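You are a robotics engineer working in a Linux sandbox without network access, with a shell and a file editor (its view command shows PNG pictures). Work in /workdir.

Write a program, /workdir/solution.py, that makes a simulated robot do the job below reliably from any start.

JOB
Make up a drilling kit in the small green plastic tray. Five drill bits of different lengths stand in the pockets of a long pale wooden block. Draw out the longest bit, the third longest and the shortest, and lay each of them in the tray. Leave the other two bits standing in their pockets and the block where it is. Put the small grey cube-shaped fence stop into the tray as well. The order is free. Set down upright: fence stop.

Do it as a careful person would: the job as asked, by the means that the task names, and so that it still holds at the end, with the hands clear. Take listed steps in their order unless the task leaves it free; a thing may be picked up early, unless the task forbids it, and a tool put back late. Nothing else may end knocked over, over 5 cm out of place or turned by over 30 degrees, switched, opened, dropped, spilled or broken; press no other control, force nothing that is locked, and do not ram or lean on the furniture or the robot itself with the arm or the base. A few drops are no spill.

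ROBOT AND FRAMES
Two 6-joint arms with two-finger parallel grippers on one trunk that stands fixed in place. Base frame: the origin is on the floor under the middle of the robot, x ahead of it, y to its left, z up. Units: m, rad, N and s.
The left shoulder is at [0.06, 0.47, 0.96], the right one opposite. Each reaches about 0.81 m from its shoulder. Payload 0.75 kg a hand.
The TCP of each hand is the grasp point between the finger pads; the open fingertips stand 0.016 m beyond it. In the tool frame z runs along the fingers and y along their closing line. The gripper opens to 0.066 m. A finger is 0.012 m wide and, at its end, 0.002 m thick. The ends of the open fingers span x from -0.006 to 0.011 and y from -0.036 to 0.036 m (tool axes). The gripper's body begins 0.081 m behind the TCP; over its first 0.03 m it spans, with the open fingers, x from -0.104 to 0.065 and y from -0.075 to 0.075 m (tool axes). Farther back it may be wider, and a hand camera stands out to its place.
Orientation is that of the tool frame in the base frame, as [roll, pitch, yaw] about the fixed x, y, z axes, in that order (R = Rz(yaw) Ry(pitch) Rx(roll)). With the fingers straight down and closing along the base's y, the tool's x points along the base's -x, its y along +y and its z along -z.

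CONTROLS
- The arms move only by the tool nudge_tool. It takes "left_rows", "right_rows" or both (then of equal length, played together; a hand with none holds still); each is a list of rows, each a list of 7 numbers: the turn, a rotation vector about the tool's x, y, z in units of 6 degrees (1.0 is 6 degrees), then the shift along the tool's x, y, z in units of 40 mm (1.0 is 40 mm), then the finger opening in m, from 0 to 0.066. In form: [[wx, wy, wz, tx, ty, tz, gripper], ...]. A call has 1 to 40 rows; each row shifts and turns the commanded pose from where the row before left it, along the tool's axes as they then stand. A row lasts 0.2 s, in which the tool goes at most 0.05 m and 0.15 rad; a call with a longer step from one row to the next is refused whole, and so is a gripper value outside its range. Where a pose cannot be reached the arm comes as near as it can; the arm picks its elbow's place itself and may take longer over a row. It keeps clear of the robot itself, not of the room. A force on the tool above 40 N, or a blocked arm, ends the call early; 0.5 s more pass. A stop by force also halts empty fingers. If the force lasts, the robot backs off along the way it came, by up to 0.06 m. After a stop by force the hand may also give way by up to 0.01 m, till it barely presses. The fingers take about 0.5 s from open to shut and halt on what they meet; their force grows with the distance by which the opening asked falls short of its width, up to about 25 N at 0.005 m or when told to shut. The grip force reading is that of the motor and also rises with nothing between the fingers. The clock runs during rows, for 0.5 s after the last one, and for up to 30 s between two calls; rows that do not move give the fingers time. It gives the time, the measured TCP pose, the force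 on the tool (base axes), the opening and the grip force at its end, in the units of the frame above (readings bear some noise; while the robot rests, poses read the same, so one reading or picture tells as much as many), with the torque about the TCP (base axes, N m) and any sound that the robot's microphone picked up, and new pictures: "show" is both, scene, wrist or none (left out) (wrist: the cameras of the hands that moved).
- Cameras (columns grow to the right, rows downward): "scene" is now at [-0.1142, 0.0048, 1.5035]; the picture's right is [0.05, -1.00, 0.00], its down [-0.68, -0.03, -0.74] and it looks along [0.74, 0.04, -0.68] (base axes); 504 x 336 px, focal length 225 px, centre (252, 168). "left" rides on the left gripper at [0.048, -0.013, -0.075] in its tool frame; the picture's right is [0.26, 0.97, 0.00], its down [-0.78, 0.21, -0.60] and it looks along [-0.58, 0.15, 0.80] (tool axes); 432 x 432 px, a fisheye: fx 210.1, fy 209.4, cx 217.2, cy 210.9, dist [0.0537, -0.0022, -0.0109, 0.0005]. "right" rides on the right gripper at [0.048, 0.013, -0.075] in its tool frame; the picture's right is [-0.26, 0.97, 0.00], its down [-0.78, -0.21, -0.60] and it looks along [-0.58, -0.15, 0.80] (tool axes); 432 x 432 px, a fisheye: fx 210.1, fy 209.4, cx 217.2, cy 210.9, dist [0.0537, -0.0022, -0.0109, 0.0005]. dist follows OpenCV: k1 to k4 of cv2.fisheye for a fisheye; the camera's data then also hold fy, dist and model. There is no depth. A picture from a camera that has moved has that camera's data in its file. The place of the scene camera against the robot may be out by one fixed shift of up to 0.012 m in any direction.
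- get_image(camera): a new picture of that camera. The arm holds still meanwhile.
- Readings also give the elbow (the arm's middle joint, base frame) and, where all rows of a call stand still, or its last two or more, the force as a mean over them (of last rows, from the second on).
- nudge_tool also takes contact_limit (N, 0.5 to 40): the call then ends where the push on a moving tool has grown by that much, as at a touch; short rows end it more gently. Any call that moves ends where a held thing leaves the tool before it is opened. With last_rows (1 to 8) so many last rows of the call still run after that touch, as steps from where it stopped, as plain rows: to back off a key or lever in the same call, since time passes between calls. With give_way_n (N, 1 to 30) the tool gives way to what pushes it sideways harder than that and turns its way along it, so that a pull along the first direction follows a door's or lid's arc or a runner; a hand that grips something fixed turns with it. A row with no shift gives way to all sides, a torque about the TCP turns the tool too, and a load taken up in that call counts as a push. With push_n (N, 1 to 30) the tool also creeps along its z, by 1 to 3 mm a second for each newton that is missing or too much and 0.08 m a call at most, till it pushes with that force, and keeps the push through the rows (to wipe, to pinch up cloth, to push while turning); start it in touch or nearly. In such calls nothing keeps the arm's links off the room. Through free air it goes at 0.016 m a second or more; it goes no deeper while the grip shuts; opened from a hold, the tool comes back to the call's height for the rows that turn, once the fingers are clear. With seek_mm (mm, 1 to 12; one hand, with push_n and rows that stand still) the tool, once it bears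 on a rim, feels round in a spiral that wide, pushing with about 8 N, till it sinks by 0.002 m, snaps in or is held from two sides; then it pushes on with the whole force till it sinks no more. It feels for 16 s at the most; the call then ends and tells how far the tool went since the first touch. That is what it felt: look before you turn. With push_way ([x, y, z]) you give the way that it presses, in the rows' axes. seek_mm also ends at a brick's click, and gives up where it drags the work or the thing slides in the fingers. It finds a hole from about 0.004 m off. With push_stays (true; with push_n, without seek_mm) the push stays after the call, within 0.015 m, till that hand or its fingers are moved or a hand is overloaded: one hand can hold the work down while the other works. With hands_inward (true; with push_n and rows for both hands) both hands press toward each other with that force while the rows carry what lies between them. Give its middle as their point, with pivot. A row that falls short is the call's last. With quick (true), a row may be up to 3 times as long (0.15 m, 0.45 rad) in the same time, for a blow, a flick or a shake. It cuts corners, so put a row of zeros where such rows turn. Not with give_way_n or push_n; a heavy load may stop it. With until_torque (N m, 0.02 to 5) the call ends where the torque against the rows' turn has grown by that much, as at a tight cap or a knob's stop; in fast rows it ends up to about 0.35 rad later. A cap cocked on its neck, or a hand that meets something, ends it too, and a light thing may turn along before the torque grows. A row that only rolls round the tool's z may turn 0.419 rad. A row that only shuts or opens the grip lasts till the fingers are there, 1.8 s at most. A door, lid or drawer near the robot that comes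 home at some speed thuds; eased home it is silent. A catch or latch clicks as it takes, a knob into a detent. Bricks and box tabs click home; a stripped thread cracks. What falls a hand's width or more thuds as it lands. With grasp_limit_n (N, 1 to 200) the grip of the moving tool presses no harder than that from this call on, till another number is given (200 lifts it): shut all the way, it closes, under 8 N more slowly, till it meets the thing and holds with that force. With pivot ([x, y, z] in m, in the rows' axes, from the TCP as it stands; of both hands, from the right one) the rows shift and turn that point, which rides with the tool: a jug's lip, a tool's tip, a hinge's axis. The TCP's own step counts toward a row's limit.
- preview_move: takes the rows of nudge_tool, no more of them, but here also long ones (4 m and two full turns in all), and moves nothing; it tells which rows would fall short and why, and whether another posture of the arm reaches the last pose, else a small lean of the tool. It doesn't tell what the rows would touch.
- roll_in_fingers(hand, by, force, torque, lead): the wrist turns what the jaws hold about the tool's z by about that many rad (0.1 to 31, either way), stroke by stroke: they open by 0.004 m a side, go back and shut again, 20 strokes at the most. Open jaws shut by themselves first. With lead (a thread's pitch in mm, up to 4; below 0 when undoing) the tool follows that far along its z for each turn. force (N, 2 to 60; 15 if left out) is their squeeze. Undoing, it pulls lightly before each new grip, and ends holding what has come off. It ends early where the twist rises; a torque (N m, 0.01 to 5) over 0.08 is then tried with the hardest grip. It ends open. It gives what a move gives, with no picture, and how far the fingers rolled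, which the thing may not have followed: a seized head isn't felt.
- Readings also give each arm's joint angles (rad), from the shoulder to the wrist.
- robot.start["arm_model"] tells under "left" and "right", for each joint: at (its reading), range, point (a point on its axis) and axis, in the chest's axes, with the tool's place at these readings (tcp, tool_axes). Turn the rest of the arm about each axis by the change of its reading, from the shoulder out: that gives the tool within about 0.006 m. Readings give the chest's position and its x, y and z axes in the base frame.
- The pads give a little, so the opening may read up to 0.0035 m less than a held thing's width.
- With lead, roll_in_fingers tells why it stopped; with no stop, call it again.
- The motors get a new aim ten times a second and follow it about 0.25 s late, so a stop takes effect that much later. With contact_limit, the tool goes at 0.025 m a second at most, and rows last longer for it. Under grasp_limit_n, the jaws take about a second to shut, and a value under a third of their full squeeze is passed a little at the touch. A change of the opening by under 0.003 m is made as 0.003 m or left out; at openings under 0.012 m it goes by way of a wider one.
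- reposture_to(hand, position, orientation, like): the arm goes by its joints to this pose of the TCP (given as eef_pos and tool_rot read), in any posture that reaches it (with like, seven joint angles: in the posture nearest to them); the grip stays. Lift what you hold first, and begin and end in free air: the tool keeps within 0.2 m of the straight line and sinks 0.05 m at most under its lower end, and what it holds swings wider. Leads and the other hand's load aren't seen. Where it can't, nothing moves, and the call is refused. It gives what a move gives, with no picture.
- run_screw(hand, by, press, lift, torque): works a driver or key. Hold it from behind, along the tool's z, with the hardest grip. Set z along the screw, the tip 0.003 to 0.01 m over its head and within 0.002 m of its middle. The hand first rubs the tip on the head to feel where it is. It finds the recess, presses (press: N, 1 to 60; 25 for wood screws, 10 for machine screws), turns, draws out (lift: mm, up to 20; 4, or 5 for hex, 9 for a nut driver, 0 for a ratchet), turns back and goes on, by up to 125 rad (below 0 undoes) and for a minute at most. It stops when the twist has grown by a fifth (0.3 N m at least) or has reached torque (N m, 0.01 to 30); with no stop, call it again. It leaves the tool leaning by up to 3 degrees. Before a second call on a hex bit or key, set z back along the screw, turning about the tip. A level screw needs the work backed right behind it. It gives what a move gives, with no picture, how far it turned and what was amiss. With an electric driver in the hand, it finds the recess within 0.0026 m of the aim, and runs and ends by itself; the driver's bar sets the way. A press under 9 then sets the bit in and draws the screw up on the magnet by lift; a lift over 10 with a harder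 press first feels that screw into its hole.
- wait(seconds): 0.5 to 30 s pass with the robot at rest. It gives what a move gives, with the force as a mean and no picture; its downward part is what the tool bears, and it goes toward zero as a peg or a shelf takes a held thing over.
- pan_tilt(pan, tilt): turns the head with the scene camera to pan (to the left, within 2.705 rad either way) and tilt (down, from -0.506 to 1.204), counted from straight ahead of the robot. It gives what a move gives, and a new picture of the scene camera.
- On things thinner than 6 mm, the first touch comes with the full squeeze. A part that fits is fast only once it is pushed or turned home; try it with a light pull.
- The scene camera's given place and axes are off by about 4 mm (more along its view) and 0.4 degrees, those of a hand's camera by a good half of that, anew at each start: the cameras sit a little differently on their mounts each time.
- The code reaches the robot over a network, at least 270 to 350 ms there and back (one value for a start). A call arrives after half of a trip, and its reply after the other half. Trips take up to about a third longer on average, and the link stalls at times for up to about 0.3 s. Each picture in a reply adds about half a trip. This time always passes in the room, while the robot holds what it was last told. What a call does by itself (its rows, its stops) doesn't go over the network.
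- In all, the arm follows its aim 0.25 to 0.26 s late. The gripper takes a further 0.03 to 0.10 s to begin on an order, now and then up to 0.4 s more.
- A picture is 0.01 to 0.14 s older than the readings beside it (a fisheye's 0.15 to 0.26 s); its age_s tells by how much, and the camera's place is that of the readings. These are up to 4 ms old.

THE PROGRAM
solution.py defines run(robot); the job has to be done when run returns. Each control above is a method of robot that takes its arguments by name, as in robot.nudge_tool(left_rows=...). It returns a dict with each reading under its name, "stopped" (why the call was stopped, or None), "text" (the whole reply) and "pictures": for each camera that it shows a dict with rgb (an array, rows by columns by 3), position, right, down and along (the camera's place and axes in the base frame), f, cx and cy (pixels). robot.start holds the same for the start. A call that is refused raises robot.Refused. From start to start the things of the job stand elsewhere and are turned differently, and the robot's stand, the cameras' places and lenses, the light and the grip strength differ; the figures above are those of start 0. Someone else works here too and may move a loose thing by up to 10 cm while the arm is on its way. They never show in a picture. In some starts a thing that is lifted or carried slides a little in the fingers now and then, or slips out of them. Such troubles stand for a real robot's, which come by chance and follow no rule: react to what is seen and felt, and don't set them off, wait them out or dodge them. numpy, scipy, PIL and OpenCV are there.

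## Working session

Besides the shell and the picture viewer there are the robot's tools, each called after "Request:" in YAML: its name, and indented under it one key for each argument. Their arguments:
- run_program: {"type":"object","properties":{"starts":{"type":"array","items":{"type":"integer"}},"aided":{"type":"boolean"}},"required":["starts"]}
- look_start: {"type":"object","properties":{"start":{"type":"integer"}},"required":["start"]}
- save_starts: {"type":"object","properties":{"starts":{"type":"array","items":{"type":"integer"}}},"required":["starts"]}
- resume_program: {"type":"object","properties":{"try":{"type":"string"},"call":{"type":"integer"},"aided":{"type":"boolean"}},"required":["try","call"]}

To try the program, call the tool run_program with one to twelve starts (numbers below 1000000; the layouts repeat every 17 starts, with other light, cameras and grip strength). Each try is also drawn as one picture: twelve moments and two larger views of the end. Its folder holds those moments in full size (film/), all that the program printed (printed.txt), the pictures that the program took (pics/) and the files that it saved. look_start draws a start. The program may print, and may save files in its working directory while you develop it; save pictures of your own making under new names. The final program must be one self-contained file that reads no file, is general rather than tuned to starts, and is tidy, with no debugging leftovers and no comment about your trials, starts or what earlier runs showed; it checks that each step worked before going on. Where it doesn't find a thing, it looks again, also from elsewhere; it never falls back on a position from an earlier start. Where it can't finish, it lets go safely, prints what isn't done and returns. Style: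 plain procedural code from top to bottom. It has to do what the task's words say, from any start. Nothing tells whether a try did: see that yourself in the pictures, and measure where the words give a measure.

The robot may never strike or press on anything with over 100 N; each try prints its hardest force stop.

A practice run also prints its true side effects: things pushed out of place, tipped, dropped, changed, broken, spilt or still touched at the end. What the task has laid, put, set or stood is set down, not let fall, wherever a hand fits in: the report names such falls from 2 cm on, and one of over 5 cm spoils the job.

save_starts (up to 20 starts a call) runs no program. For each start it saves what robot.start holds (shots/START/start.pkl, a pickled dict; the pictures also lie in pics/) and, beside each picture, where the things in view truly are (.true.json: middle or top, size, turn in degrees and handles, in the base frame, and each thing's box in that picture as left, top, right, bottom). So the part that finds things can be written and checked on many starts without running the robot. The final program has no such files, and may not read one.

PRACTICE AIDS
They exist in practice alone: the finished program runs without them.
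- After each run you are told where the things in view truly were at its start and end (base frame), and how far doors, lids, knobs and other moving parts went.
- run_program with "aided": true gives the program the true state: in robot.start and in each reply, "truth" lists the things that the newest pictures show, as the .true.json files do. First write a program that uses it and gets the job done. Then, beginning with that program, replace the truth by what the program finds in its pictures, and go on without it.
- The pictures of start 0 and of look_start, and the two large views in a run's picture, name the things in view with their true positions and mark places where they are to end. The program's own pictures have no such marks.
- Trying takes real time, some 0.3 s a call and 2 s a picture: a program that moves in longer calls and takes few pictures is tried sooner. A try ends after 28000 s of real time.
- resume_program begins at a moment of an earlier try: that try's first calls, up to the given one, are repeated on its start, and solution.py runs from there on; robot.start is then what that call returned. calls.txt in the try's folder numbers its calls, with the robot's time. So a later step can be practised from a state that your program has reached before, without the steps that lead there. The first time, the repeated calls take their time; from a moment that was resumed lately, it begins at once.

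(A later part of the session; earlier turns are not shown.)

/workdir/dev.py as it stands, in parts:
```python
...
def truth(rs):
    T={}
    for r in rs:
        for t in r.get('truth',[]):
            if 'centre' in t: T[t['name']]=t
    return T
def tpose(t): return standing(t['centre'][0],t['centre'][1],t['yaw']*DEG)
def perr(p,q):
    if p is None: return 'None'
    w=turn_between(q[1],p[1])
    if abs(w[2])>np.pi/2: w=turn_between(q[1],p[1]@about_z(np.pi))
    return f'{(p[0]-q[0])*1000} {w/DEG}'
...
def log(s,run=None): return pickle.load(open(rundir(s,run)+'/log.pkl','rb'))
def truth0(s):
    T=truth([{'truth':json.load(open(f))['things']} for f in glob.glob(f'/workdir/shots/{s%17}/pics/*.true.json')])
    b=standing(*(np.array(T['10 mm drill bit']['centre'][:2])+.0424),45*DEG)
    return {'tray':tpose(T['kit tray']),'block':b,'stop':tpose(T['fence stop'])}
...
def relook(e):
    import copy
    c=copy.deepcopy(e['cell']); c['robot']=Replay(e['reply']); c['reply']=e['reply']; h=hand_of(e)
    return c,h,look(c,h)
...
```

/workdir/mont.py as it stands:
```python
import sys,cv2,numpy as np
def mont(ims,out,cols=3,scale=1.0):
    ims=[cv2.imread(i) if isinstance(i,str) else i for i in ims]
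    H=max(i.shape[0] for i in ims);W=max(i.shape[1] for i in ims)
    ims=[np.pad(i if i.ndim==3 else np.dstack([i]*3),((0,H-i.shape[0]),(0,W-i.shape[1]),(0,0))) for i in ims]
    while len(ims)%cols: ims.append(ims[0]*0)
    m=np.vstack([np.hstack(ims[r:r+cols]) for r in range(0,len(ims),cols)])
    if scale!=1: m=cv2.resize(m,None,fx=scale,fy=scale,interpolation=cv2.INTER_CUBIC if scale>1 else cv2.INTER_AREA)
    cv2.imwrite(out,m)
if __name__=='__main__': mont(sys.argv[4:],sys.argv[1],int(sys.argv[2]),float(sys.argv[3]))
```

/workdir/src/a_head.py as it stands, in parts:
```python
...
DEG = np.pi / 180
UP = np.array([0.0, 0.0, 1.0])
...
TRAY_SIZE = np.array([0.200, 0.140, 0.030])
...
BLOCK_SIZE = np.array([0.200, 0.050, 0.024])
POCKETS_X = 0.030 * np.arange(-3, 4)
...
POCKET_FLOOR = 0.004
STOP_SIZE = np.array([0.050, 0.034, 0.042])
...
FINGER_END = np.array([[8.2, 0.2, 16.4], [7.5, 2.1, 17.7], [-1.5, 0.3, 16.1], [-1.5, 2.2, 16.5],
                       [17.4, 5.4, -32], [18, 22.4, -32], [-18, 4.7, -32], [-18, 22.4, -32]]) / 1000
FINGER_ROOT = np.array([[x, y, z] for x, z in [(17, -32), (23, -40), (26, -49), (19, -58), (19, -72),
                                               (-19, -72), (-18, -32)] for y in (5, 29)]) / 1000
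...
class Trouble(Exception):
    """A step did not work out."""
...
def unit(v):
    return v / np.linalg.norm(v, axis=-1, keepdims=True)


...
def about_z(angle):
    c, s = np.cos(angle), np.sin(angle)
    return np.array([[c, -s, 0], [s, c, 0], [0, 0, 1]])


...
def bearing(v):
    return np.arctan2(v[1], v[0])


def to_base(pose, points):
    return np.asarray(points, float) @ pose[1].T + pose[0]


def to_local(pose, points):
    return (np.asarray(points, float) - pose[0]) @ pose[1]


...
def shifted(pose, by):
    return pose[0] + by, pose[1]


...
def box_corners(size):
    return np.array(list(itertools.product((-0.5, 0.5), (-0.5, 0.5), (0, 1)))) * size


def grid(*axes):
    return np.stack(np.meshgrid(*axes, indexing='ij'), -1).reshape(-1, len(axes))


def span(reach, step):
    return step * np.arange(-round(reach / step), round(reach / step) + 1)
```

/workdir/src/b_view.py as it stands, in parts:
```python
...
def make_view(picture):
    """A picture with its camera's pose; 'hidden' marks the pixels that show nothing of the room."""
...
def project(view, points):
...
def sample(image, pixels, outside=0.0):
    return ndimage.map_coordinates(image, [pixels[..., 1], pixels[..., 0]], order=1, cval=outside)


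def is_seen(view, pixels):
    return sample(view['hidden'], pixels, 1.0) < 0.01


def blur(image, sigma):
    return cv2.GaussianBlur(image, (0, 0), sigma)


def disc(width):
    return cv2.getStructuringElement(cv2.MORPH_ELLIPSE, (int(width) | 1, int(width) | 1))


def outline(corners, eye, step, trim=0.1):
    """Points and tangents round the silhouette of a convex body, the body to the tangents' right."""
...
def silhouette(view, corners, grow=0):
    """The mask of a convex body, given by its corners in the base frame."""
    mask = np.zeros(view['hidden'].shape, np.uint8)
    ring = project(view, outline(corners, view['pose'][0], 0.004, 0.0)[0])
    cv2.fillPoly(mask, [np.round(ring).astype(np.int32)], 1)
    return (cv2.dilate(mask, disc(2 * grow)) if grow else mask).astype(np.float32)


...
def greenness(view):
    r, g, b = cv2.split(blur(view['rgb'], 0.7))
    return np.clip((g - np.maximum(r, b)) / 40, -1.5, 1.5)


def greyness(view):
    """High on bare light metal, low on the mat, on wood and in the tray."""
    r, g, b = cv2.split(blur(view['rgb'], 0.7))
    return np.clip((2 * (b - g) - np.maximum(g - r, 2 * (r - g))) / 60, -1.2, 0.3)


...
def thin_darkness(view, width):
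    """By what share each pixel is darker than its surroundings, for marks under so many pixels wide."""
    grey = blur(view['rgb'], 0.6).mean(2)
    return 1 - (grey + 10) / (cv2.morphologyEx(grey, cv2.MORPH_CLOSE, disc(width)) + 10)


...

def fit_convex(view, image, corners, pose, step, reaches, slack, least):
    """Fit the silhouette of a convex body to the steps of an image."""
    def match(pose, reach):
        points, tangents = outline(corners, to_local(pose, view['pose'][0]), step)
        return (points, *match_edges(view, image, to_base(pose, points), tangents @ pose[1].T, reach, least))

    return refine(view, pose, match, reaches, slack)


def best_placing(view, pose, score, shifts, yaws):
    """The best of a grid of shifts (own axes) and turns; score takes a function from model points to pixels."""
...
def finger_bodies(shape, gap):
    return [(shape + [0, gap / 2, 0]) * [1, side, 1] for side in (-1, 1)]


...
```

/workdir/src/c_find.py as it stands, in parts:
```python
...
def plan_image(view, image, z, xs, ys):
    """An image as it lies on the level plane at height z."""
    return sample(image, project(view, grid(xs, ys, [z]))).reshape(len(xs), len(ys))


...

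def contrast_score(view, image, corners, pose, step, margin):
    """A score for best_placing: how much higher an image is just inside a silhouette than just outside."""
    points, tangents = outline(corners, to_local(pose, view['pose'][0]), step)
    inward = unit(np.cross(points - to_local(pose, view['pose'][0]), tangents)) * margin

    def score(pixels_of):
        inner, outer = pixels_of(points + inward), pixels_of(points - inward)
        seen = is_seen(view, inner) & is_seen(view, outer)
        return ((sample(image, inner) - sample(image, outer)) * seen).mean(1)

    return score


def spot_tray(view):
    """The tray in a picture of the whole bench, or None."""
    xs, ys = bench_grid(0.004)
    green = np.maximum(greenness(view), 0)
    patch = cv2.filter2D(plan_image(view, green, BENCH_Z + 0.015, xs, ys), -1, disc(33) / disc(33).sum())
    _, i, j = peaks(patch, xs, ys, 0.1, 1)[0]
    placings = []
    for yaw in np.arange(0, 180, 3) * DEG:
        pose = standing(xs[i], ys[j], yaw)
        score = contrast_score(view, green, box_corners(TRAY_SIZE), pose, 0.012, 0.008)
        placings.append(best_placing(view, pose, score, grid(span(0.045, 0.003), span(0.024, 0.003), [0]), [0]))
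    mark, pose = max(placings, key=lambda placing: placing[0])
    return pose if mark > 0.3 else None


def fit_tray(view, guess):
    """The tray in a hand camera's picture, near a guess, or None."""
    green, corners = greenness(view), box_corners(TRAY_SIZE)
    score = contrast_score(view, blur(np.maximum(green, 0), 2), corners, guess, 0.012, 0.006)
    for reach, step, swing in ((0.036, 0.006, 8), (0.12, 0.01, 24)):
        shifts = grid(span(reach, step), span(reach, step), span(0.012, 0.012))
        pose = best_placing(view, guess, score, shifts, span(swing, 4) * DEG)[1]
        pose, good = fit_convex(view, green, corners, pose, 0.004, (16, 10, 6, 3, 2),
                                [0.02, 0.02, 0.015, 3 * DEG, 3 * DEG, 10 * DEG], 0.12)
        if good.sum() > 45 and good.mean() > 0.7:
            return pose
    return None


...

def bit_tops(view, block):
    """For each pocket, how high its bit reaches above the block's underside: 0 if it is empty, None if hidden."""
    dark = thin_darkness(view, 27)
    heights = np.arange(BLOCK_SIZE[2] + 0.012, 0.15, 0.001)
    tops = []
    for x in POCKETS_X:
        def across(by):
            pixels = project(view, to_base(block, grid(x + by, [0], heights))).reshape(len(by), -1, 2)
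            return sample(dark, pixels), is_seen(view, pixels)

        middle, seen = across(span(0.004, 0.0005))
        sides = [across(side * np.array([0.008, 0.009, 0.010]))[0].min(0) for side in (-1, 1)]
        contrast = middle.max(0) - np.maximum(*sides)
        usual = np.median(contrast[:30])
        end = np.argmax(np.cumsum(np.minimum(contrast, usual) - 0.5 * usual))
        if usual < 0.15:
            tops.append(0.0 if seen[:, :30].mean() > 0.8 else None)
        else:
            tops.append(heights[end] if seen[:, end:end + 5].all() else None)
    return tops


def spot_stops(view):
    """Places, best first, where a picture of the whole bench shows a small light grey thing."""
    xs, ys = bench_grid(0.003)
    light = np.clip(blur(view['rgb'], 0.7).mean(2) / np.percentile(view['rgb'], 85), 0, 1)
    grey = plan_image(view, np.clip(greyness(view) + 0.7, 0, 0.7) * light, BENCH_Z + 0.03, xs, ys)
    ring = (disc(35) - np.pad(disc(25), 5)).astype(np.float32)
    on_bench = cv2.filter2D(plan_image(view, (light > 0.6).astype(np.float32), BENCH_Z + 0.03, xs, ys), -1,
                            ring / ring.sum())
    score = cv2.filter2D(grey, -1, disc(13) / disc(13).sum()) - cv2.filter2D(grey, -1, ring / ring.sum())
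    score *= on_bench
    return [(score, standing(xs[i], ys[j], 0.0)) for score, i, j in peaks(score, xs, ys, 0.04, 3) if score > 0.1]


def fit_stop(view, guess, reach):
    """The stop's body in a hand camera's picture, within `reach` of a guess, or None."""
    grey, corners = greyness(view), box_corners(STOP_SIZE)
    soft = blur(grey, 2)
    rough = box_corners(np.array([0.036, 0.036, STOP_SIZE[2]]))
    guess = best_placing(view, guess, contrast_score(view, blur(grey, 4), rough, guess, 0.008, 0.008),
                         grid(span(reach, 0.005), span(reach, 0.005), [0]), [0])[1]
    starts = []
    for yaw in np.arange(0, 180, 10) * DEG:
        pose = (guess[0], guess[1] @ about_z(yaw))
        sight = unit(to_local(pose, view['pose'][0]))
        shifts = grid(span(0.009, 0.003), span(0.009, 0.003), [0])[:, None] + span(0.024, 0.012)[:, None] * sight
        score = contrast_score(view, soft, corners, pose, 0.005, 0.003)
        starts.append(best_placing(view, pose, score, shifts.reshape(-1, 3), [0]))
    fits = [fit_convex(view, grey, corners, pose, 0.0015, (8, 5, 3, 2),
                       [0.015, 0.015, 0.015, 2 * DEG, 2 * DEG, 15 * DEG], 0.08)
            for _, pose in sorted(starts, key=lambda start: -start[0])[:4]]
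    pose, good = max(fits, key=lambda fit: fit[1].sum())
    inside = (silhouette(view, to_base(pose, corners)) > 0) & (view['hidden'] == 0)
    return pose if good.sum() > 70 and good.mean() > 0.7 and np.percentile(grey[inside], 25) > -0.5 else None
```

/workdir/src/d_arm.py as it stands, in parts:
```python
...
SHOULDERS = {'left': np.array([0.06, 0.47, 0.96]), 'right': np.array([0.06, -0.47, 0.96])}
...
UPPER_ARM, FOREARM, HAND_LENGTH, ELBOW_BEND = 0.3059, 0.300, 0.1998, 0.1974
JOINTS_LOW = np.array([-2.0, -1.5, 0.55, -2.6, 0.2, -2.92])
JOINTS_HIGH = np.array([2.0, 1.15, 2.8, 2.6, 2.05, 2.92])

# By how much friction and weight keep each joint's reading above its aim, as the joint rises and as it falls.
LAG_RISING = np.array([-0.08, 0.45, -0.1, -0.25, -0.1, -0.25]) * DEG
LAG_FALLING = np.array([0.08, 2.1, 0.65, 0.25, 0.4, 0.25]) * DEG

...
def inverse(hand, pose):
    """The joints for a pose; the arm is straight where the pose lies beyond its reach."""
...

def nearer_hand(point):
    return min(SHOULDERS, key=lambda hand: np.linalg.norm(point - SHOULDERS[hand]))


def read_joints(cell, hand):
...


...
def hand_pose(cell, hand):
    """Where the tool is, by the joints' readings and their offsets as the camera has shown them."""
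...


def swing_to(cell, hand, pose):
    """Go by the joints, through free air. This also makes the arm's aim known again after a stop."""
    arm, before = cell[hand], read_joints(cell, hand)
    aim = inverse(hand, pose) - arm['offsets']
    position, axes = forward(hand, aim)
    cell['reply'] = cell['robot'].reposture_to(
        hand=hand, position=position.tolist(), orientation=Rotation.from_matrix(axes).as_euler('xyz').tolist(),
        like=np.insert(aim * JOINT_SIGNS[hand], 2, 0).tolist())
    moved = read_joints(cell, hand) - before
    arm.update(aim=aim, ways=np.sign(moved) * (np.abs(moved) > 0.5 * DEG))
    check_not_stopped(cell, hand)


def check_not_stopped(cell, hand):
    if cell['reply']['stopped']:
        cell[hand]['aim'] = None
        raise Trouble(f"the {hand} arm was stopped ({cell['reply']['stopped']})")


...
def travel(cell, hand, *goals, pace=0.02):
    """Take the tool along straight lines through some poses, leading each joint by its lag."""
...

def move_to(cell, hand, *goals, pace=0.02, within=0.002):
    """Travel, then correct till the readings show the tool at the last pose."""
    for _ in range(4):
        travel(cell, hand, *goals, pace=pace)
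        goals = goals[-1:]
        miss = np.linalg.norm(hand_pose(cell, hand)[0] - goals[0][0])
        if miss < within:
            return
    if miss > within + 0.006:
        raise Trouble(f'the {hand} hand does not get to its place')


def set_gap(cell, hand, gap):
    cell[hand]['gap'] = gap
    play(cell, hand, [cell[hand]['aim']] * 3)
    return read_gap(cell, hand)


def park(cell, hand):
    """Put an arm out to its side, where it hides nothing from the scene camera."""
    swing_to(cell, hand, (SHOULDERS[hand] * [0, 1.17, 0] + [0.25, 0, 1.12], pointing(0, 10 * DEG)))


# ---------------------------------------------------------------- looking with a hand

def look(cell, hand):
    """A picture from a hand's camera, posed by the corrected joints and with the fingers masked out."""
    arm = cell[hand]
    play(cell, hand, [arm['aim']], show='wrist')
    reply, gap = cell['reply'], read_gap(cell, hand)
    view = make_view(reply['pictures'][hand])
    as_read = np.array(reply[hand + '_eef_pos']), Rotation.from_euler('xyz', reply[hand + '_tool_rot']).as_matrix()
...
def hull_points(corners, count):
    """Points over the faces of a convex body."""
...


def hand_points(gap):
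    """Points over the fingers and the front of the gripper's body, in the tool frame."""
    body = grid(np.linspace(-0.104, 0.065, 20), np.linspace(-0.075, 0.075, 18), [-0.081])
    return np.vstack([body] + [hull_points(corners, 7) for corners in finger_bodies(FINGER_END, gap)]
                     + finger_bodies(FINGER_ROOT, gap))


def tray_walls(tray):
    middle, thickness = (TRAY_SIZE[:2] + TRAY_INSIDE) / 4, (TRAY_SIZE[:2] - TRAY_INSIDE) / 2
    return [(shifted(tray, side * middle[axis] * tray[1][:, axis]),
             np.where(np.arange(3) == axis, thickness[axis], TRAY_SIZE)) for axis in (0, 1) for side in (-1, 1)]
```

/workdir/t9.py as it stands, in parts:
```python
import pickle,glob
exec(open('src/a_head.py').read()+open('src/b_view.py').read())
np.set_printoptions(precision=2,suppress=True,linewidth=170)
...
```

```bash
cd /workdir && python3 - <<'E'
s=open('src/d_arm.py').read()
def rep(a,b):
    global s
    assert s.count(a)==1,a
    s=s.replace(a,b)
rep("JOINTS_LOW = np.array([-2.0, -1.5, 0.55, -2.6, 0.2, -2.92])\nJOINTS_HIGH = np.array([2.0, 1.15, 2.8, 2.6, 2.05, 2.92])",
    "JOINTS_LOW = np.array([-2.0, -1.5, 0.55, -2.6, 0.15, -2.97])\nJOINTS_HIGH = np.array([2.0, 1.15, 2.8, 2.6, 2.05, 2.97])")
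rep("[-0.08, 0.45, -0.1, -0.25, -0.1, -0.25]","[-0.1, 0.4, -0.15, -0.2, -0.1, -0.2]")
rep("[0.08, 2.1, 0.65, 0.25, 0.4, 0.25]","[0.1, 2.3, 0.7, 0.2, 0.35, 0.2]")
rep('''def nearer_hand(point):''','''def within_reach(cell, hand, pose):
    """A pose, drawn toward the shoulder as far as the arm needs it."""
    inward = unit((SHOULDERS[hand] - pose[0]) * [1, 1, 0])
    while inverse(hand, pose)[2] < JOINTS_LOW[2]:
        pose = shifted(pose, 0.005 * inward)
    return pose


def nearer_hand(point):''')
rep('''    """Go by the joints, through free air. This also makes the arm's aim known again after a stop."""''','''    """Go by the joints, through free air."""''')
rep('''        cell[hand]['aim'] = None
''','''        cell[hand].update(aim=read_joints(cell, hand), ways=np.zeros(6))
''')
i=s.index('def move_to'); j=s.index('def set_gap')
s=s[:i]+'''def move_to(cell, hand, *goals, pace=0.02, within=0.002):
    """Travel, then correct till the readings show the tool at the last pose."""
    limit = 0.02
    for _ in range(4):
        travel(cell, hand, *goals, pace=pace)
        goals = goals[-1:]
        miss = np.linalg.norm(hand_pose(cell, hand)[0] - goals[0][0])
        if miss < within:
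            return
        if miss > max(limit, within + 0.012):
            raise Trouble(f'something is in the way of the {hand} hand')
        limit = 0.008


def rise(cell, hand, height):
    """Take the tool straight up a little, then on up to a height."""
    tool = hand_pose(cell, hand)
    if tool[0][2] < height:
        steps = sorted({min(0.04, height - tool[0][2]), height - tool[0][2]})
        travel(cell, hand, *[within_reach(cell, hand, shifted(tool, step * UP)) for step in steps], pace=0.015)


def touch_down(cell, hand, pose):
    """Lower the tool to a pose and on, till it stays behind because it bears on something."""
    for depth in (0.002, 0.006, 0.010, 0.014):
        travel(cell, hand, shifted(pose, -depth * UP), pace=0.004)
        if hand_pose(cell, hand)[0][2] > pose[0][2] - depth + 0.002:
            return


'''+s[j:]
i=s.index('def hand_points'); j=s.index('def tray_walls')
s=s[:i]+'''def hand_points(gap):
    """Points over the fingers, their rail, the camera and the bracket opposite it, in the tool frame."""
    rail = grid(span(0.03, 0.01), span(0.075, 0.0075), [-0.081])
    camera = grid(np.linspace(0.03, 0.065, 5), span(0.028, 0.007), [-0.072, -0.086, -0.1])
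    bracket = grid(np.linspace(-0.104, -0.03, 9), span(0.024, 0.008), [-0.081, -0.111])
    ends = [hull_points(corners, 7) for corners in finger_bodies(FINGER_END, gap)]
    return np.vstack([rail, camera, bracket, *ends, *finger_bodies(FINGER_ROOT, gap)])


'''+s[j:]
open('src/d_arm.py','w').write(s)

s=open('src/c_find.py').read()
rep('''def contrast_score(view, image, corners, pose, step, margin):
    """A score for best_placing: how much higher an image is just inside a silhouette than just outside."""
    points, tangents = outline(corners, to_local(pose, view['pose'][0]), step)
    inward = unit(np.cross(points - to_local(pose, view['pose'][0]), tangents)) * margin
''','''def contrast_score(view, image, contour, pose, margin):
    """A score for best_placing: how much higher an image is just inside a contour than just outside."""
    eye = to_local(pose, view['pose'][0])
    points, tangents = contour(eye)
    inward = unit(np.cross(points - eye, tangents)) * margin
''')
rep('''def spot_tray(view):''','''def tray_contour(eye):
    """The tray's outline without the foot of its long sides, where a label may hide the green."""
    points, tangents = outline(box_corners(TRAY_SIZE), eye, 0.004)
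    green = (points[:, 2] > 0.001) | (np.abs(points[:, 0]) > 0.078)
    return points[green], tangents[green]


def spot_tray(view):''')
rep("contrast_score(view, green, box_corners(TRAY_SIZE), pose, 0.012, 0.008)","contrast_score(view, green, tray_contour, pose, 0.008)")
rep('''    green, corners = greenness(view), box_corners(TRAY_SIZE)
    score = contrast_score(view, blur(np.maximum(green, 0), 2), corners, guess, 0.012, 0.006)''','''    green = greenness(view)
    score = contrast_score(view, blur(np.maximum(green, 0), 2), tray_contour, guess, 0.006)''')
rep("fit_convex(view, green, corners, pose, 0.004, (16, 10, 6, 3, 2),","fit_contour(view, green, tray_contour, pose, (16, 10, 6, 3, 2),")
rep("                                [0.02, 0.02, 0.015, 3 * DEG","                                 [0.02, 0.02, 0.015, 3 * DEG")
rep("if good.sum() > 45 and good.mean() > 0.7:","if good.sum() > 45 and good.mean() > 0.75:")
i=s.index('def bit_tops'); j=s.index('def spot_stops')
s=s[:i]+'''def standing_bit(view, block, pocket):
    """The length of the bit in a pocket (0 if it is empty, None if it is hidden) and its lean along the row."""
    dark = thin_darkness(view, 27)
    heights = np.arange(BLOCK_SIZE[2] + 0.012, 0.15, 0.001)

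    def across(lean, by):
        points = grid(POCKETS_X[pocket] + by, [0], heights)
        points[:, 0] += lean * (points[:, 2] - BLOCK_SIZE[2] / 2)
        pixels = project(view, to_base(block, points)).reshape(len(by), -1, 2)
        return sample(dark, pixels) * is_seen(view, pixels), is_seen(view, pixels)

    lean = max(span(0.22, 0.02), key=lambda lean: across(lean, span(0.002, 0.0005))[0][:, :45].mean())
    middle, seen = across(lean, span(0.004, 0.0005))
    sides = [across(lean, side * np.array([0.008, 0.009, 0.010]))[0].min(0) for side in (-1, 1)]
    contrast = middle.max(0) - np.maximum(*sides)
    usual = np.median(contrast[:30])
    end = np.argmax(np.cumsum(np.minimum(contrast, usual) - 0.5 * usual))
    if usual < 0.15:
        return (0.0 if seen[:, :30].mean() > 0.8 else None), 0.0
    return (heights[end] - POCKET_FLOOR if seen[:, end:end + 5].all() else None), lean


'''+s[j:]
i=s.index('def fit_stop')
s=s[:i]+'''def stop_contour(eye):
    return outline(box_corners(STOP_SIZE), eye, 0.0015)


def fit_stop(view, guess, reach):
    """The stop's body in a hand camera's picture, within `reach` of a guess, or None."""
    grey = greyness(view)
    soft = blur(grey, 2)
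    rough = contrast_score(view, blur(grey, 4), lambda eye: outline(box_corners(0.04), eye, 0.008), guess, 0.008)
    middle = best_placing(view, guess, rough, grid(span(reach, 0.005), span(reach, 0.005), [0]), [0])[1][0]
    starts = []
    for yaw in span(85, 10) * DEG:
        pose = (middle, guess[1] @ about_z(yaw))
        sight = unit(to_local(pose, view['pose'][0]))
        shifts = grid(span(0.009, 0.003), span(0.009, 0.003), [0])[:, None] + span(0.012, 0.012)[:, None] * sight
        score = contrast_score(view, soft, stop_contour, pose, 0.003)
        starts.append(best_placing(view, pose, score, shifts.reshape(-1, 3), [0]))
    fits = [fit_contour(view, grey, stop_contour, pose, (8, 5, 3, 2), [0.015, 0.015, 0.01, DEG, DEG, 15 * DEG], 0.08)
            for _, pose in sorted(starts, key=lambda start: -start[0])[:4]]
    pose, good = max(fits, key=lambda fit: fit[1].sum())
    inside = (silhouette(view, to_base(pose, box_corners(STOP_SIZE))) > 0) & (view['hidden'] == 0)
    return pose if good.sum() > 80 and good.mean() > 0.65 and np.percentile(grey[inside], 25) > -0.5 else None


def dullness(view, width):
    """By what share each pixel has less colour than its surroundings: high on thin steel things."""
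    colour = np.ptp(blur(view['rgb'], 0.7), axis=2)
    return 1 - (colour + 5) / (cv2.morphologyEx(colour, cv2.MORPH_CLOSE, disc(width)) + 5)


def fit_lying_bit(view, near, reach, length):
    """The likeliest level pose of a bit of some length within `reach` of a point, and its mark from 0 to 1."""
    step = 0.0015
    xs, ys = (near[axis] + span(reach + length, step) for axis in (0, 1))
    seen = 1 - plan_image(view, view['hidden'] - 1, near[2], xs, ys) - 1
    dull = plan_image(view, np.minimum(dullness(view, 25), 0.6) / 0.6, near[2], xs, ys) * seen
    offsets = span(length / 2 + 0.015, step)
    spots = grid(offsets, offsets, [0])
    best = (-np.inf, None)
    for yaw in np.arange(0, 180, 3) * DEG:
        x, y = (spots @ about_z(yaw))[:, :2].T

        def mean_over(part, least):
            kernel = part.reshape(len(offsets), -1) / part.sum()
            return cv2.filter2D(dull, -1, kernel) / np.maximum(cv2.filter2D(seen, -1, kernel), least)

        beside = [mean_over((np.abs(x) < length / 2) & (np.abs(y - side) < 0.0015), 0.3) for side in (-0.009, 0.009)]
        beyond = mean_over((np.abs(np.abs(x) - length / 2 - 0.008) < 0.006) & (np.abs(y) < 0.0015), 0.3)
        marks = mean_over((np.abs(x) < length / 2) & (np.abs(y) < 0.0015), 0.8) - sum(beside) / 2 - beyond / 4
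        marks[np.hypot(*np.meshgrid(xs - near[0], ys - near[1], indexing='ij')) > reach] = -np.inf
        i, j = np.unravel_index(marks.argmax(), marks.shape)
        if marks[i, j] > best[0]:
            best = (marks[i, j], (np.array([xs[i], ys[j], near[2]]), about_z(yaw)))
    return best[1], best[0]
'''
s=s.replace("seen = 1 - plan_image(view, view['hidden'] - 1, near[2], xs, ys) - 1","seen = plan_image(view, 1 - view['hidden'], near[2], xs, ys)")
open('src/c_find.py','w').write(s)

s=open('src/b_view.py').read()
rep('''def fit_convex(view, image, corners, pose, step, reaches, slack, least):
    """Fit the silhouette of a convex body to the steps of an image."""
    def match(pose, reach):
        points, tangents = outline(corners, to_local(pose, view['pose'][0]), step)
''','''def fit_contour(view, image, contour, pose, reaches, slack, least):
    """Fit a body to the steps of an image; contour gives its outline as seen from a point."""
    def match(pose, reach):
        points, tangents = contour(to_local(pose, view['pose'][0]))
''')
open('src/b_view.py','w').write(s)
E
cat > t24.py <<'E'
from dev import *
_refine=refine; G=[]
def refine(*a):
    p,g=_refine(*a); G.append((int(g.sum()),round(float(g.mean()),2))); return p,g
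for s,run in ((1,'005'),(4,'005'),(1,'006'),(5,'006')):
    L=log(s,run)
    for i,e in enumerate(L,1):
        N={n[0]:n[1] for n in e['notes']}; T=truth([e['reply']])
        if e['name']=='pan_tilt' and i<5:
            t=time.time(); print(s,i,'spot',perr(spot_tray(make_view(e['reply']['pictures']['scene'])),truth0(s)['tray']),time.time()-t)
        if not e['reply'].get('pictures') or e['name']!='nudge_tool': continue
        w=e['where'][-3] if len(e['where'])>2 else ''
        c,h,v=relook(e); G.clear(); t=time.time()
        if 'fit_tray' in N: print(s,i,'tray',perr(fit_tray(v,c['tray']),truth0(s)['tray']),G,round(time.time()-t,2))
        if 'fit_stop' in N and 'fence stop' in T and hand_pose(c,h)[0][2]>.92: print(s,i,'stop',perr(fit_stop(v,tpose(T['fence stop']),.02),tpose(T['fence stop'])),max(G),round(time.time()-t,2))
        if 'bit_tops' in N: print(s,i,'bits',[ (None if a is None else round(a*1000),round(b,2)) for a,b in [standing_bit(v,N['fit_block'],k) for k in range(7)]],round(time.time()-t,2))
        if any(x.startswith('lay_bit:923') for x in e['where']):
            for n,l in(('10',.12),('6',.096),('4',.084)):
                if n+' mm drill bit' in T and T[n+' mm drill bit']['centre'][2]<.88:
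                    tt=T[n+' mm drill bit']; t=time.time()
                    p,m=fit_lying_bit(v,np.array(tt['centre'])+[.01,0,0],0.022,l); print(s,i,n,'lying',round(m,2),(p[0]-tt['centre'])*1000,round(bearing(p[1][:,0])/DEG),tt['yaw'],round(time.time()-t,2))
E
python3 t24.py
```

```text
1 3 spot [ 1.8 -1.5  0. ] [ 0.  0. -0.] 1.1641583442687988
1 5 tray [3.1 7.5 1.1] [-0.2 -0.5  0.7] [] 0.13Traceback (most recent call last):
  File "/workdir/t24.py", line 15, in <module>
    if 'fit_stop' in N and 'fence stop' in T and hand_pose(c,h)[0][2]>.92: print(s,i,'stop',perr(fit_stop(v,tpose(T['fence stop']),.02),tpose(T['fence stop'])),max(G),round(time.time()-t,2))
                                                                                                                                                                ~~~^^^
ValueError: max() iterable argument is empty
```

```bash
cd /workdir && ls && cat build.sh && cat src/a_head.py src/b_view.py
```

```text
__pycache__
build.sh
camlib.py
dev.py
explore1.py
explore2.py
kin.py
mont.py
moves.py
my
pics
pics.py
runs
shots
show.py
solution.py
src
start0
t1.py
t10.py
t11.py
t12.py
t13.py
t14.py
t15.py
t16.py
t17.py
t18.py
t19.py
t2.py
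t20.py
t21.py
t22.py
t23.py
t24.py
t3.py
t4.py
t5.py
t6.py
t7.py
t8.py
t9.py
x_pinch.py
#!/bin/sh
cd /workdir
if [ "$1" = final ]; then cat src/[a-y]_*.py > solution.py; else cat src/[a-z]_*.py > solution.py; fi
python3 -m py_compile solution.py && wc -l solution.py
"""Make up a drilling kit: three drill bits and the fence stop go into the green tray.

The scene camera finds the things roughly. A hand camera then fits a model of each thing to
its picture, which places the thing relative to the fingers whatever the joints' error is.
A pose is a pair (position, rotation matrix) in the base frame. Lengths are in metres.
"""
import itertools

import cv2
import numpy as np
from scipy import ndimage
from scipy.spatial.transform import Rotation

DEG = np.pi / 180
UP = np.array([0.0, 0.0, 1.0])

# The things of the job. Each has its origin in the middle of its underside, x along its length.
BENCH_Z = 0.861
TRAY_SIZE = np.array([0.200, 0.140, 0.030])
TRAY_INSIDE = np.array([0.188, 0.128])
TRAY_FLOOR = 0.004
BLOCK_SIZE = np.array([0.200, 0.050, 0.024])
POCKETS_X = 0.030 * np.arange(-3, 4)
POCKET_WIDTH = 0.012
POCKET_FLOOR = 0.004
STOP_SIZE = np.array([0.050, 0.034, 0.042])
KNOB_LENGTH = 0.008
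KNOB_HEIGHT = 0.026
KNOB_RADIUS = 0.0065

# One finger in the tool frame, y counted from its pad: the tapering end and the thick root.
FINGER_END = np.array([[8.2, 0.2, 16.4], [7.5, 2.1, 17.7], [-1.5, 0.3, 16.1], [-1.5, 2.2, 16.5],
                       [17.4, 5.4, -32], [18, 22.4, -32], [-18, 4.7, -32], [-18, 22.4, -32]]) / 1000
FINGER_ROOT = np.array([[x, y, z] for x, z in [(17, -32), (23, -40), (26, -49), (19, -58), (19, -72),
                                               (-19, -72), (-18, -32)] for y in (5, 29)]) / 1000
PAD = np.array([0.0025, 0.0, 0.005])
OPEN = 0.066


class Trouble(Exception):
    """A step did not work out."""


# ---------------------------------------------------------------- geometry

def unit(v):
    return v / np.linalg.norm(v, axis=-1, keepdims=True)


def turn(rotvec):
    return Rotation.from_rotvec(rotvec).as_matrix()


def about_z(angle):
    c, s = np.cos(angle), np.sin(angle)
    return np.array([[c, -s, 0], [s, c, 0], [0, 0, 1]])


def about_y(angle):
    c, s = np.cos(angle), np.sin(angle)
    return np.array([[c, 0, s], [0, 1, 0], [-s, 0, c]])


def turn_between(a, b):
    """The rotation vector, in base axes, that takes orientation a to b."""
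    return Rotation.from_matrix(b @ a.T).as_rotvec()


def wrap(angle):
    return (angle + np.pi) % (2 * np.pi) - np.pi


def bearing(v):
    return np.arctan2(v[1], v[0])


def to_base(pose, points):
    return np.asarray(points, float) @ pose[1].T + pose[0]


def to_local(pose, points):
    return (np.asarray(points, float) - pose[0]) @ pose[1]


def chain(outer, inner):
    return to_base(outer, inner[0]), outer[1] @ inner[1]


def relative(outer, pose):
    return to_local(outer, pose[0]), outer[1].T @ pose[1]


def tool_for(thing, held):
    """The tool's pose that brings a thing, held at a pose in the tool frame, to a pose in the room."""
    axes = thing[1] @ held[1].T
    return thing[0] - axes @ held[0], axes


def shifted(pose, by):
    return pose[0] + by, pose[1]


def standing(x, y, yaw):
    return np.array([x, y, BENCH_Z]), about_z(yaw)


def box_corners(size):
    return np.array(list(itertools.product((-0.5, 0.5), (-0.5, 0.5), (0, 1)))) * size


def grid(*axes):
    return np.stack(np.meshgrid(*axes, indexing='ij'), -1).reshape(-1, len(axes))


def span(reach, step):
    return step * np.arange(-round(reach / step), round(reach / step) + 1)


# ---------------------------------------------------------------- pictures

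def make_view(picture):
    """A picture with its camera's pose; 'hidden' marks the pixels that show nothing of the room."""
    u, _, vt = np.linalg.svd(np.array([picture['right'], picture['down'], picture['along']], float).T)
    rgb = np.asarray(picture['rgb'], np.float32)
    view = {'rgb': rgb, 'pose': (np.array(picture['position'], float), u @ vt),
            'focal': np.array([picture['f'], picture.get('fy', picture['f'])]),
            'centre': np.array([picture['cx'], picture['cy']]) - 0.5,
            'dist': picture['dist'] if picture.get('model') == 'fisheye' else None,
            'hidden': np.zeros(rgb.shape[:2], np.float32)}
    if view['dist'] is not None:
        rows, columns = np.indices(rgb.shape[:2])
        view['hidden'][np.hypot(columns - view['centre'][0], rows - view['centre'][1]) > 1.04 * picture['f']] = 1
    return view


def project(view, points):
    local = to_local(view['pose'], points)
    xy, z = local[..., :2], local[..., 2:]
    if view['dist'] is None:
        return view['centre'] + view['focal'] * xy / np.maximum(z, 1e-6)
    radius = np.linalg.norm(xy, axis=-1, keepdims=True) + 1e-12
    angle = np.minimum(np.arctan2(radius, z), 1.6)
    bend = np.polyval([*view['dist'][::-1], 1], angle ** 2)
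    return view['centre'] + view['focal'] * xy * angle * bend / radius


def sample(image, pixels, outside=0.0):
    return ndimage.map_coordinates(image, [pixels[..., 1], pixels[..., 0]], order=1, cval=outside)


def is_seen(view, pixels):
    return sample(view['hidden'], pixels, 1.0) < 0.01


def blur(image, sigma):
    return cv2.GaussianBlur(image, (0, 0), sigma)


def disc(width):
    return cv2.getStructuringElement(cv2.MORPH_ELLIPSE, (int(width) | 1, int(width) | 1))


def outline(corners, eye, step, trim=0.1):
    """Points and tangents round the silhouette of a convex body, the body to the tangents' right."""
    rays = corners - eye
    ahead = unit(unit(rays).mean(0))
    across = unit(np.cross(ahead, [0.3, 0.5, 0.8]))
    flat = rays @ np.array([across, np.cross(ahead, across)]).T / np.maximum(rays @ ahead, 1e-4)[:, None]
    ring = corners[cv2.convexHull((flat * 1000).astype(np.float32), returnPoints=False)[:, 0]]
    points, tangents = [], []
    for a, b in zip(ring, np.roll(ring, -1, 0)):
        for share in np.linspace(trim, 1 - trim, max(2, int(np.linalg.norm(b - a) / step))):
            points.append(a + share * (b - a))
            tangents.append(unit(b - a))
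    return np.array(points), np.array(tangents)


def silhouette(view, corners, grow=0):
    """The mask of a convex body, given by its corners in the base frame."""
    mask = np.zeros(view['hidden'].shape, np.uint8)
    ring = project(view, outline(corners, view['pose'][0], 0.004, 0.0)[0])
    cv2.fillPoly(mask, [np.round(ring).astype(np.int32)], 1)
    return (cv2.dilate(mask, disc(2 * grow)) if grow else mask).astype(np.float32)


def hide(view, corners, grow=4):
    """The same view with a convex body masked out."""
    return dict(view, hidden=np.maximum(view['hidden'], silhouette(view, corners, grow)))


def greenness(view):
    r, g, b = cv2.split(blur(view['rgb'], 0.7))
    return np.clip((g - np.maximum(r, b)) / 40, -1.5, 1.5)


def greyness(view):
    """High on bare light metal, low on the mat, on wood and in the tray."""
    r, g, b = cv2.split(blur(view['rgb'], 0.7))
    return np.clip((2 * (b - g) - np.maximum(g - r, 2 * (r - g))) / 60, -1.2, 0.3)


def darkness(view):
    return -blur(view['rgb'], 0.6).mean(2) / 100


def thin_darkness(view, width):
    """By what share each pixel is darker than its surroundings, for marks under so many pixels wide."""
    grey = blur(view['rgb'], 0.6).mean(2)
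    return 1 - (grey + 10) / (cv2.morphologyEx(grey, cv2.MORPH_CLOSE, disc(width)) + 10)


# ---------------------------------------------------------------- fitting a model to a picture

def cross_sections(view, image, points, tangents, offsets):
    """The image's values across a model's lines, at offsets in pixels to each line's right."""
    pixels = project(view, points)
    along = unit(project(view, points + 1e-4 * tangents) - pixels)
    normals = np.stack([-along[:, 1], along[:, 0]], 1)
    spots = pixels[:, None] + offsets[:, None] * normals[:, None]
    values = np.mean([sample(image, spots + s * along[:, None]) for s in (-1.5, 0, 1.5)], 0)
    return pixels, normals, values, is_seen(view, spots)


def best_match(pixels, normals, response, offsets, least):
    """Where each cross section responds most, with a weight that is 0 where it responds too little."""
    rows = np.arange(len(response))
    best = np.argmax(response * (1 - 0.4 * (offsets / offsets.max()) ** 2), 1)
    around = np.clip(best[:, None] + np.arange(-3, 4), 0, len(offsets) - 1)
    peak = response[rows, best]
    share = np.maximum(response[rows[:, None], around] - 0.6 * peak[:, None], 1e-9)
    offset = (share * offsets[around]).sum(1) / share.sum(1)
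    return pixels + offset[:, None] * normals, normals, np.clip(peak / least - 1, 0, 1)


def match_edges(view, image, points, tangents, reach, least):
    """Find, near a model's edges, the steps up of the image toward the body."""
    offsets = span(reach + 4, 0.5)
    pixels, normals, values, seen = cross_sections(view, image, points, tangents, offsets)
    step = ndimage.gaussian_filter1d(values, 2.4, axis=1, order=1) * 6
    step *= ndimage.minimum_filter1d(seen, 9, axis=1)
    return best_match(pixels, normals, step[:, 8:-8], offsets[8:-8], least)


def refine(view, pose, match, reaches, slack):
    """Move a pose till a model lies on what `match` finds, in ever narrower searches.

    match(pose, reach) gives model points, their pixels as found, the normals and the weights.
    slack is how far the pose may be off: three lengths and three angles, in base axes.
    Returns the pose and, for each model point in view, whether it came to lie on its match.
    """
    start, slack, change = pose, np.asarray(slack, float), np.zeros(6)

    def moved(by):
        return start[0] + by[:3], turn(by[3:]) @ start[1]

    def misfit(by):
        return ((project(view, to_base(moved(by), points)) - found) * normals).sum(1)

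    for reach in reaches:
        points, found, normals, weights = match(moved(change), reach)
        for softness in (reach, reach / 2, max(0.7, reach / 4)):
            error = misfit(change)
            slope = np.stack([(misfit(change + d) - error) / 1e-5 for d in np.eye(6) * 1e-5], 1)
            trust = 0.5 * weights / (1 + (error / softness) ** 2) ** 2
            change = change - np.linalg.solve(slope.T * trust @ slope + np.diag(slack ** -2.0),
                                              slope.T @ (trust * error) + change / slack ** 2)
    in_view = is_seen(view, project(view, to_base(moved(change), points)))
    return moved(change), ((weights > 0.2) & (np.abs(misfit(change)) < 1.3))[in_view]


def fit_contour(view, image, contour, pose, reaches, slack, least):
    """Fit a body to the steps of an image; contour gives its outline as seen from a point."""
    def match(pose, reach):
        points, tangents = contour(to_local(pose, view['pose'][0]))
        return (points, *match_edges(view, image, to_base(pose, points), tangents @ pose[1].T, reach, least))

    return refine(view, pose, match, reaches, slack)


def best_placing(view, pose, score, shifts, yaws):
    """The best of a grid of shifts (own axes) and turns; score takes a function from model points to pixels."""
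    best = (-np.inf, pose)
    for yaw in yaws:
        axes = pose[1] @ about_z(yaw)
        origins = to_base(pose, shifts)
        marks = score(lambda points: project(view, origins[:, None] + points @ axes.T))
        if marks.max() > best[0]:
            best = (marks.max(), (origins[marks.argmax()], axes))
    return best


# ---------------------------------------------------------------- the fingers in their camera

def finger_bodies(shape, gap):
    return [(shape + [0, gap / 2, 0]) * [1, side, 1] for side in (-1, 1)]


def fit_fingers(view, tool, gap):
    """The camera's pose in the tool frame, as the fingers in its picture show it; None if they don't show well."""
    image = np.clip(darkness(view), -1.1, 0)

    def match(pose, reach):
        eye = to_local(pose, view['pose'][0])
        points, tangents = map(np.vstack, zip(*[outline(body, eye, 0.0015, 0.03)
                                                for body in finger_bodies(FINGER_END, gap)]))
        end = points[:, 2] > -0.02
        points, tangents = points[end], tangents[end]
        return (points, *match_edges(view, image, to_base(pose, points), tangents @ pose[1].T, reach, 0.1))

    pose, good = refine(view, tool, match, (14, 9, 5, 3, 2), [0.003] * 3 + [0.3 * DEG] * 3)
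    return relative(pose, view['pose']) if good.mean() > 0.8 else None
```

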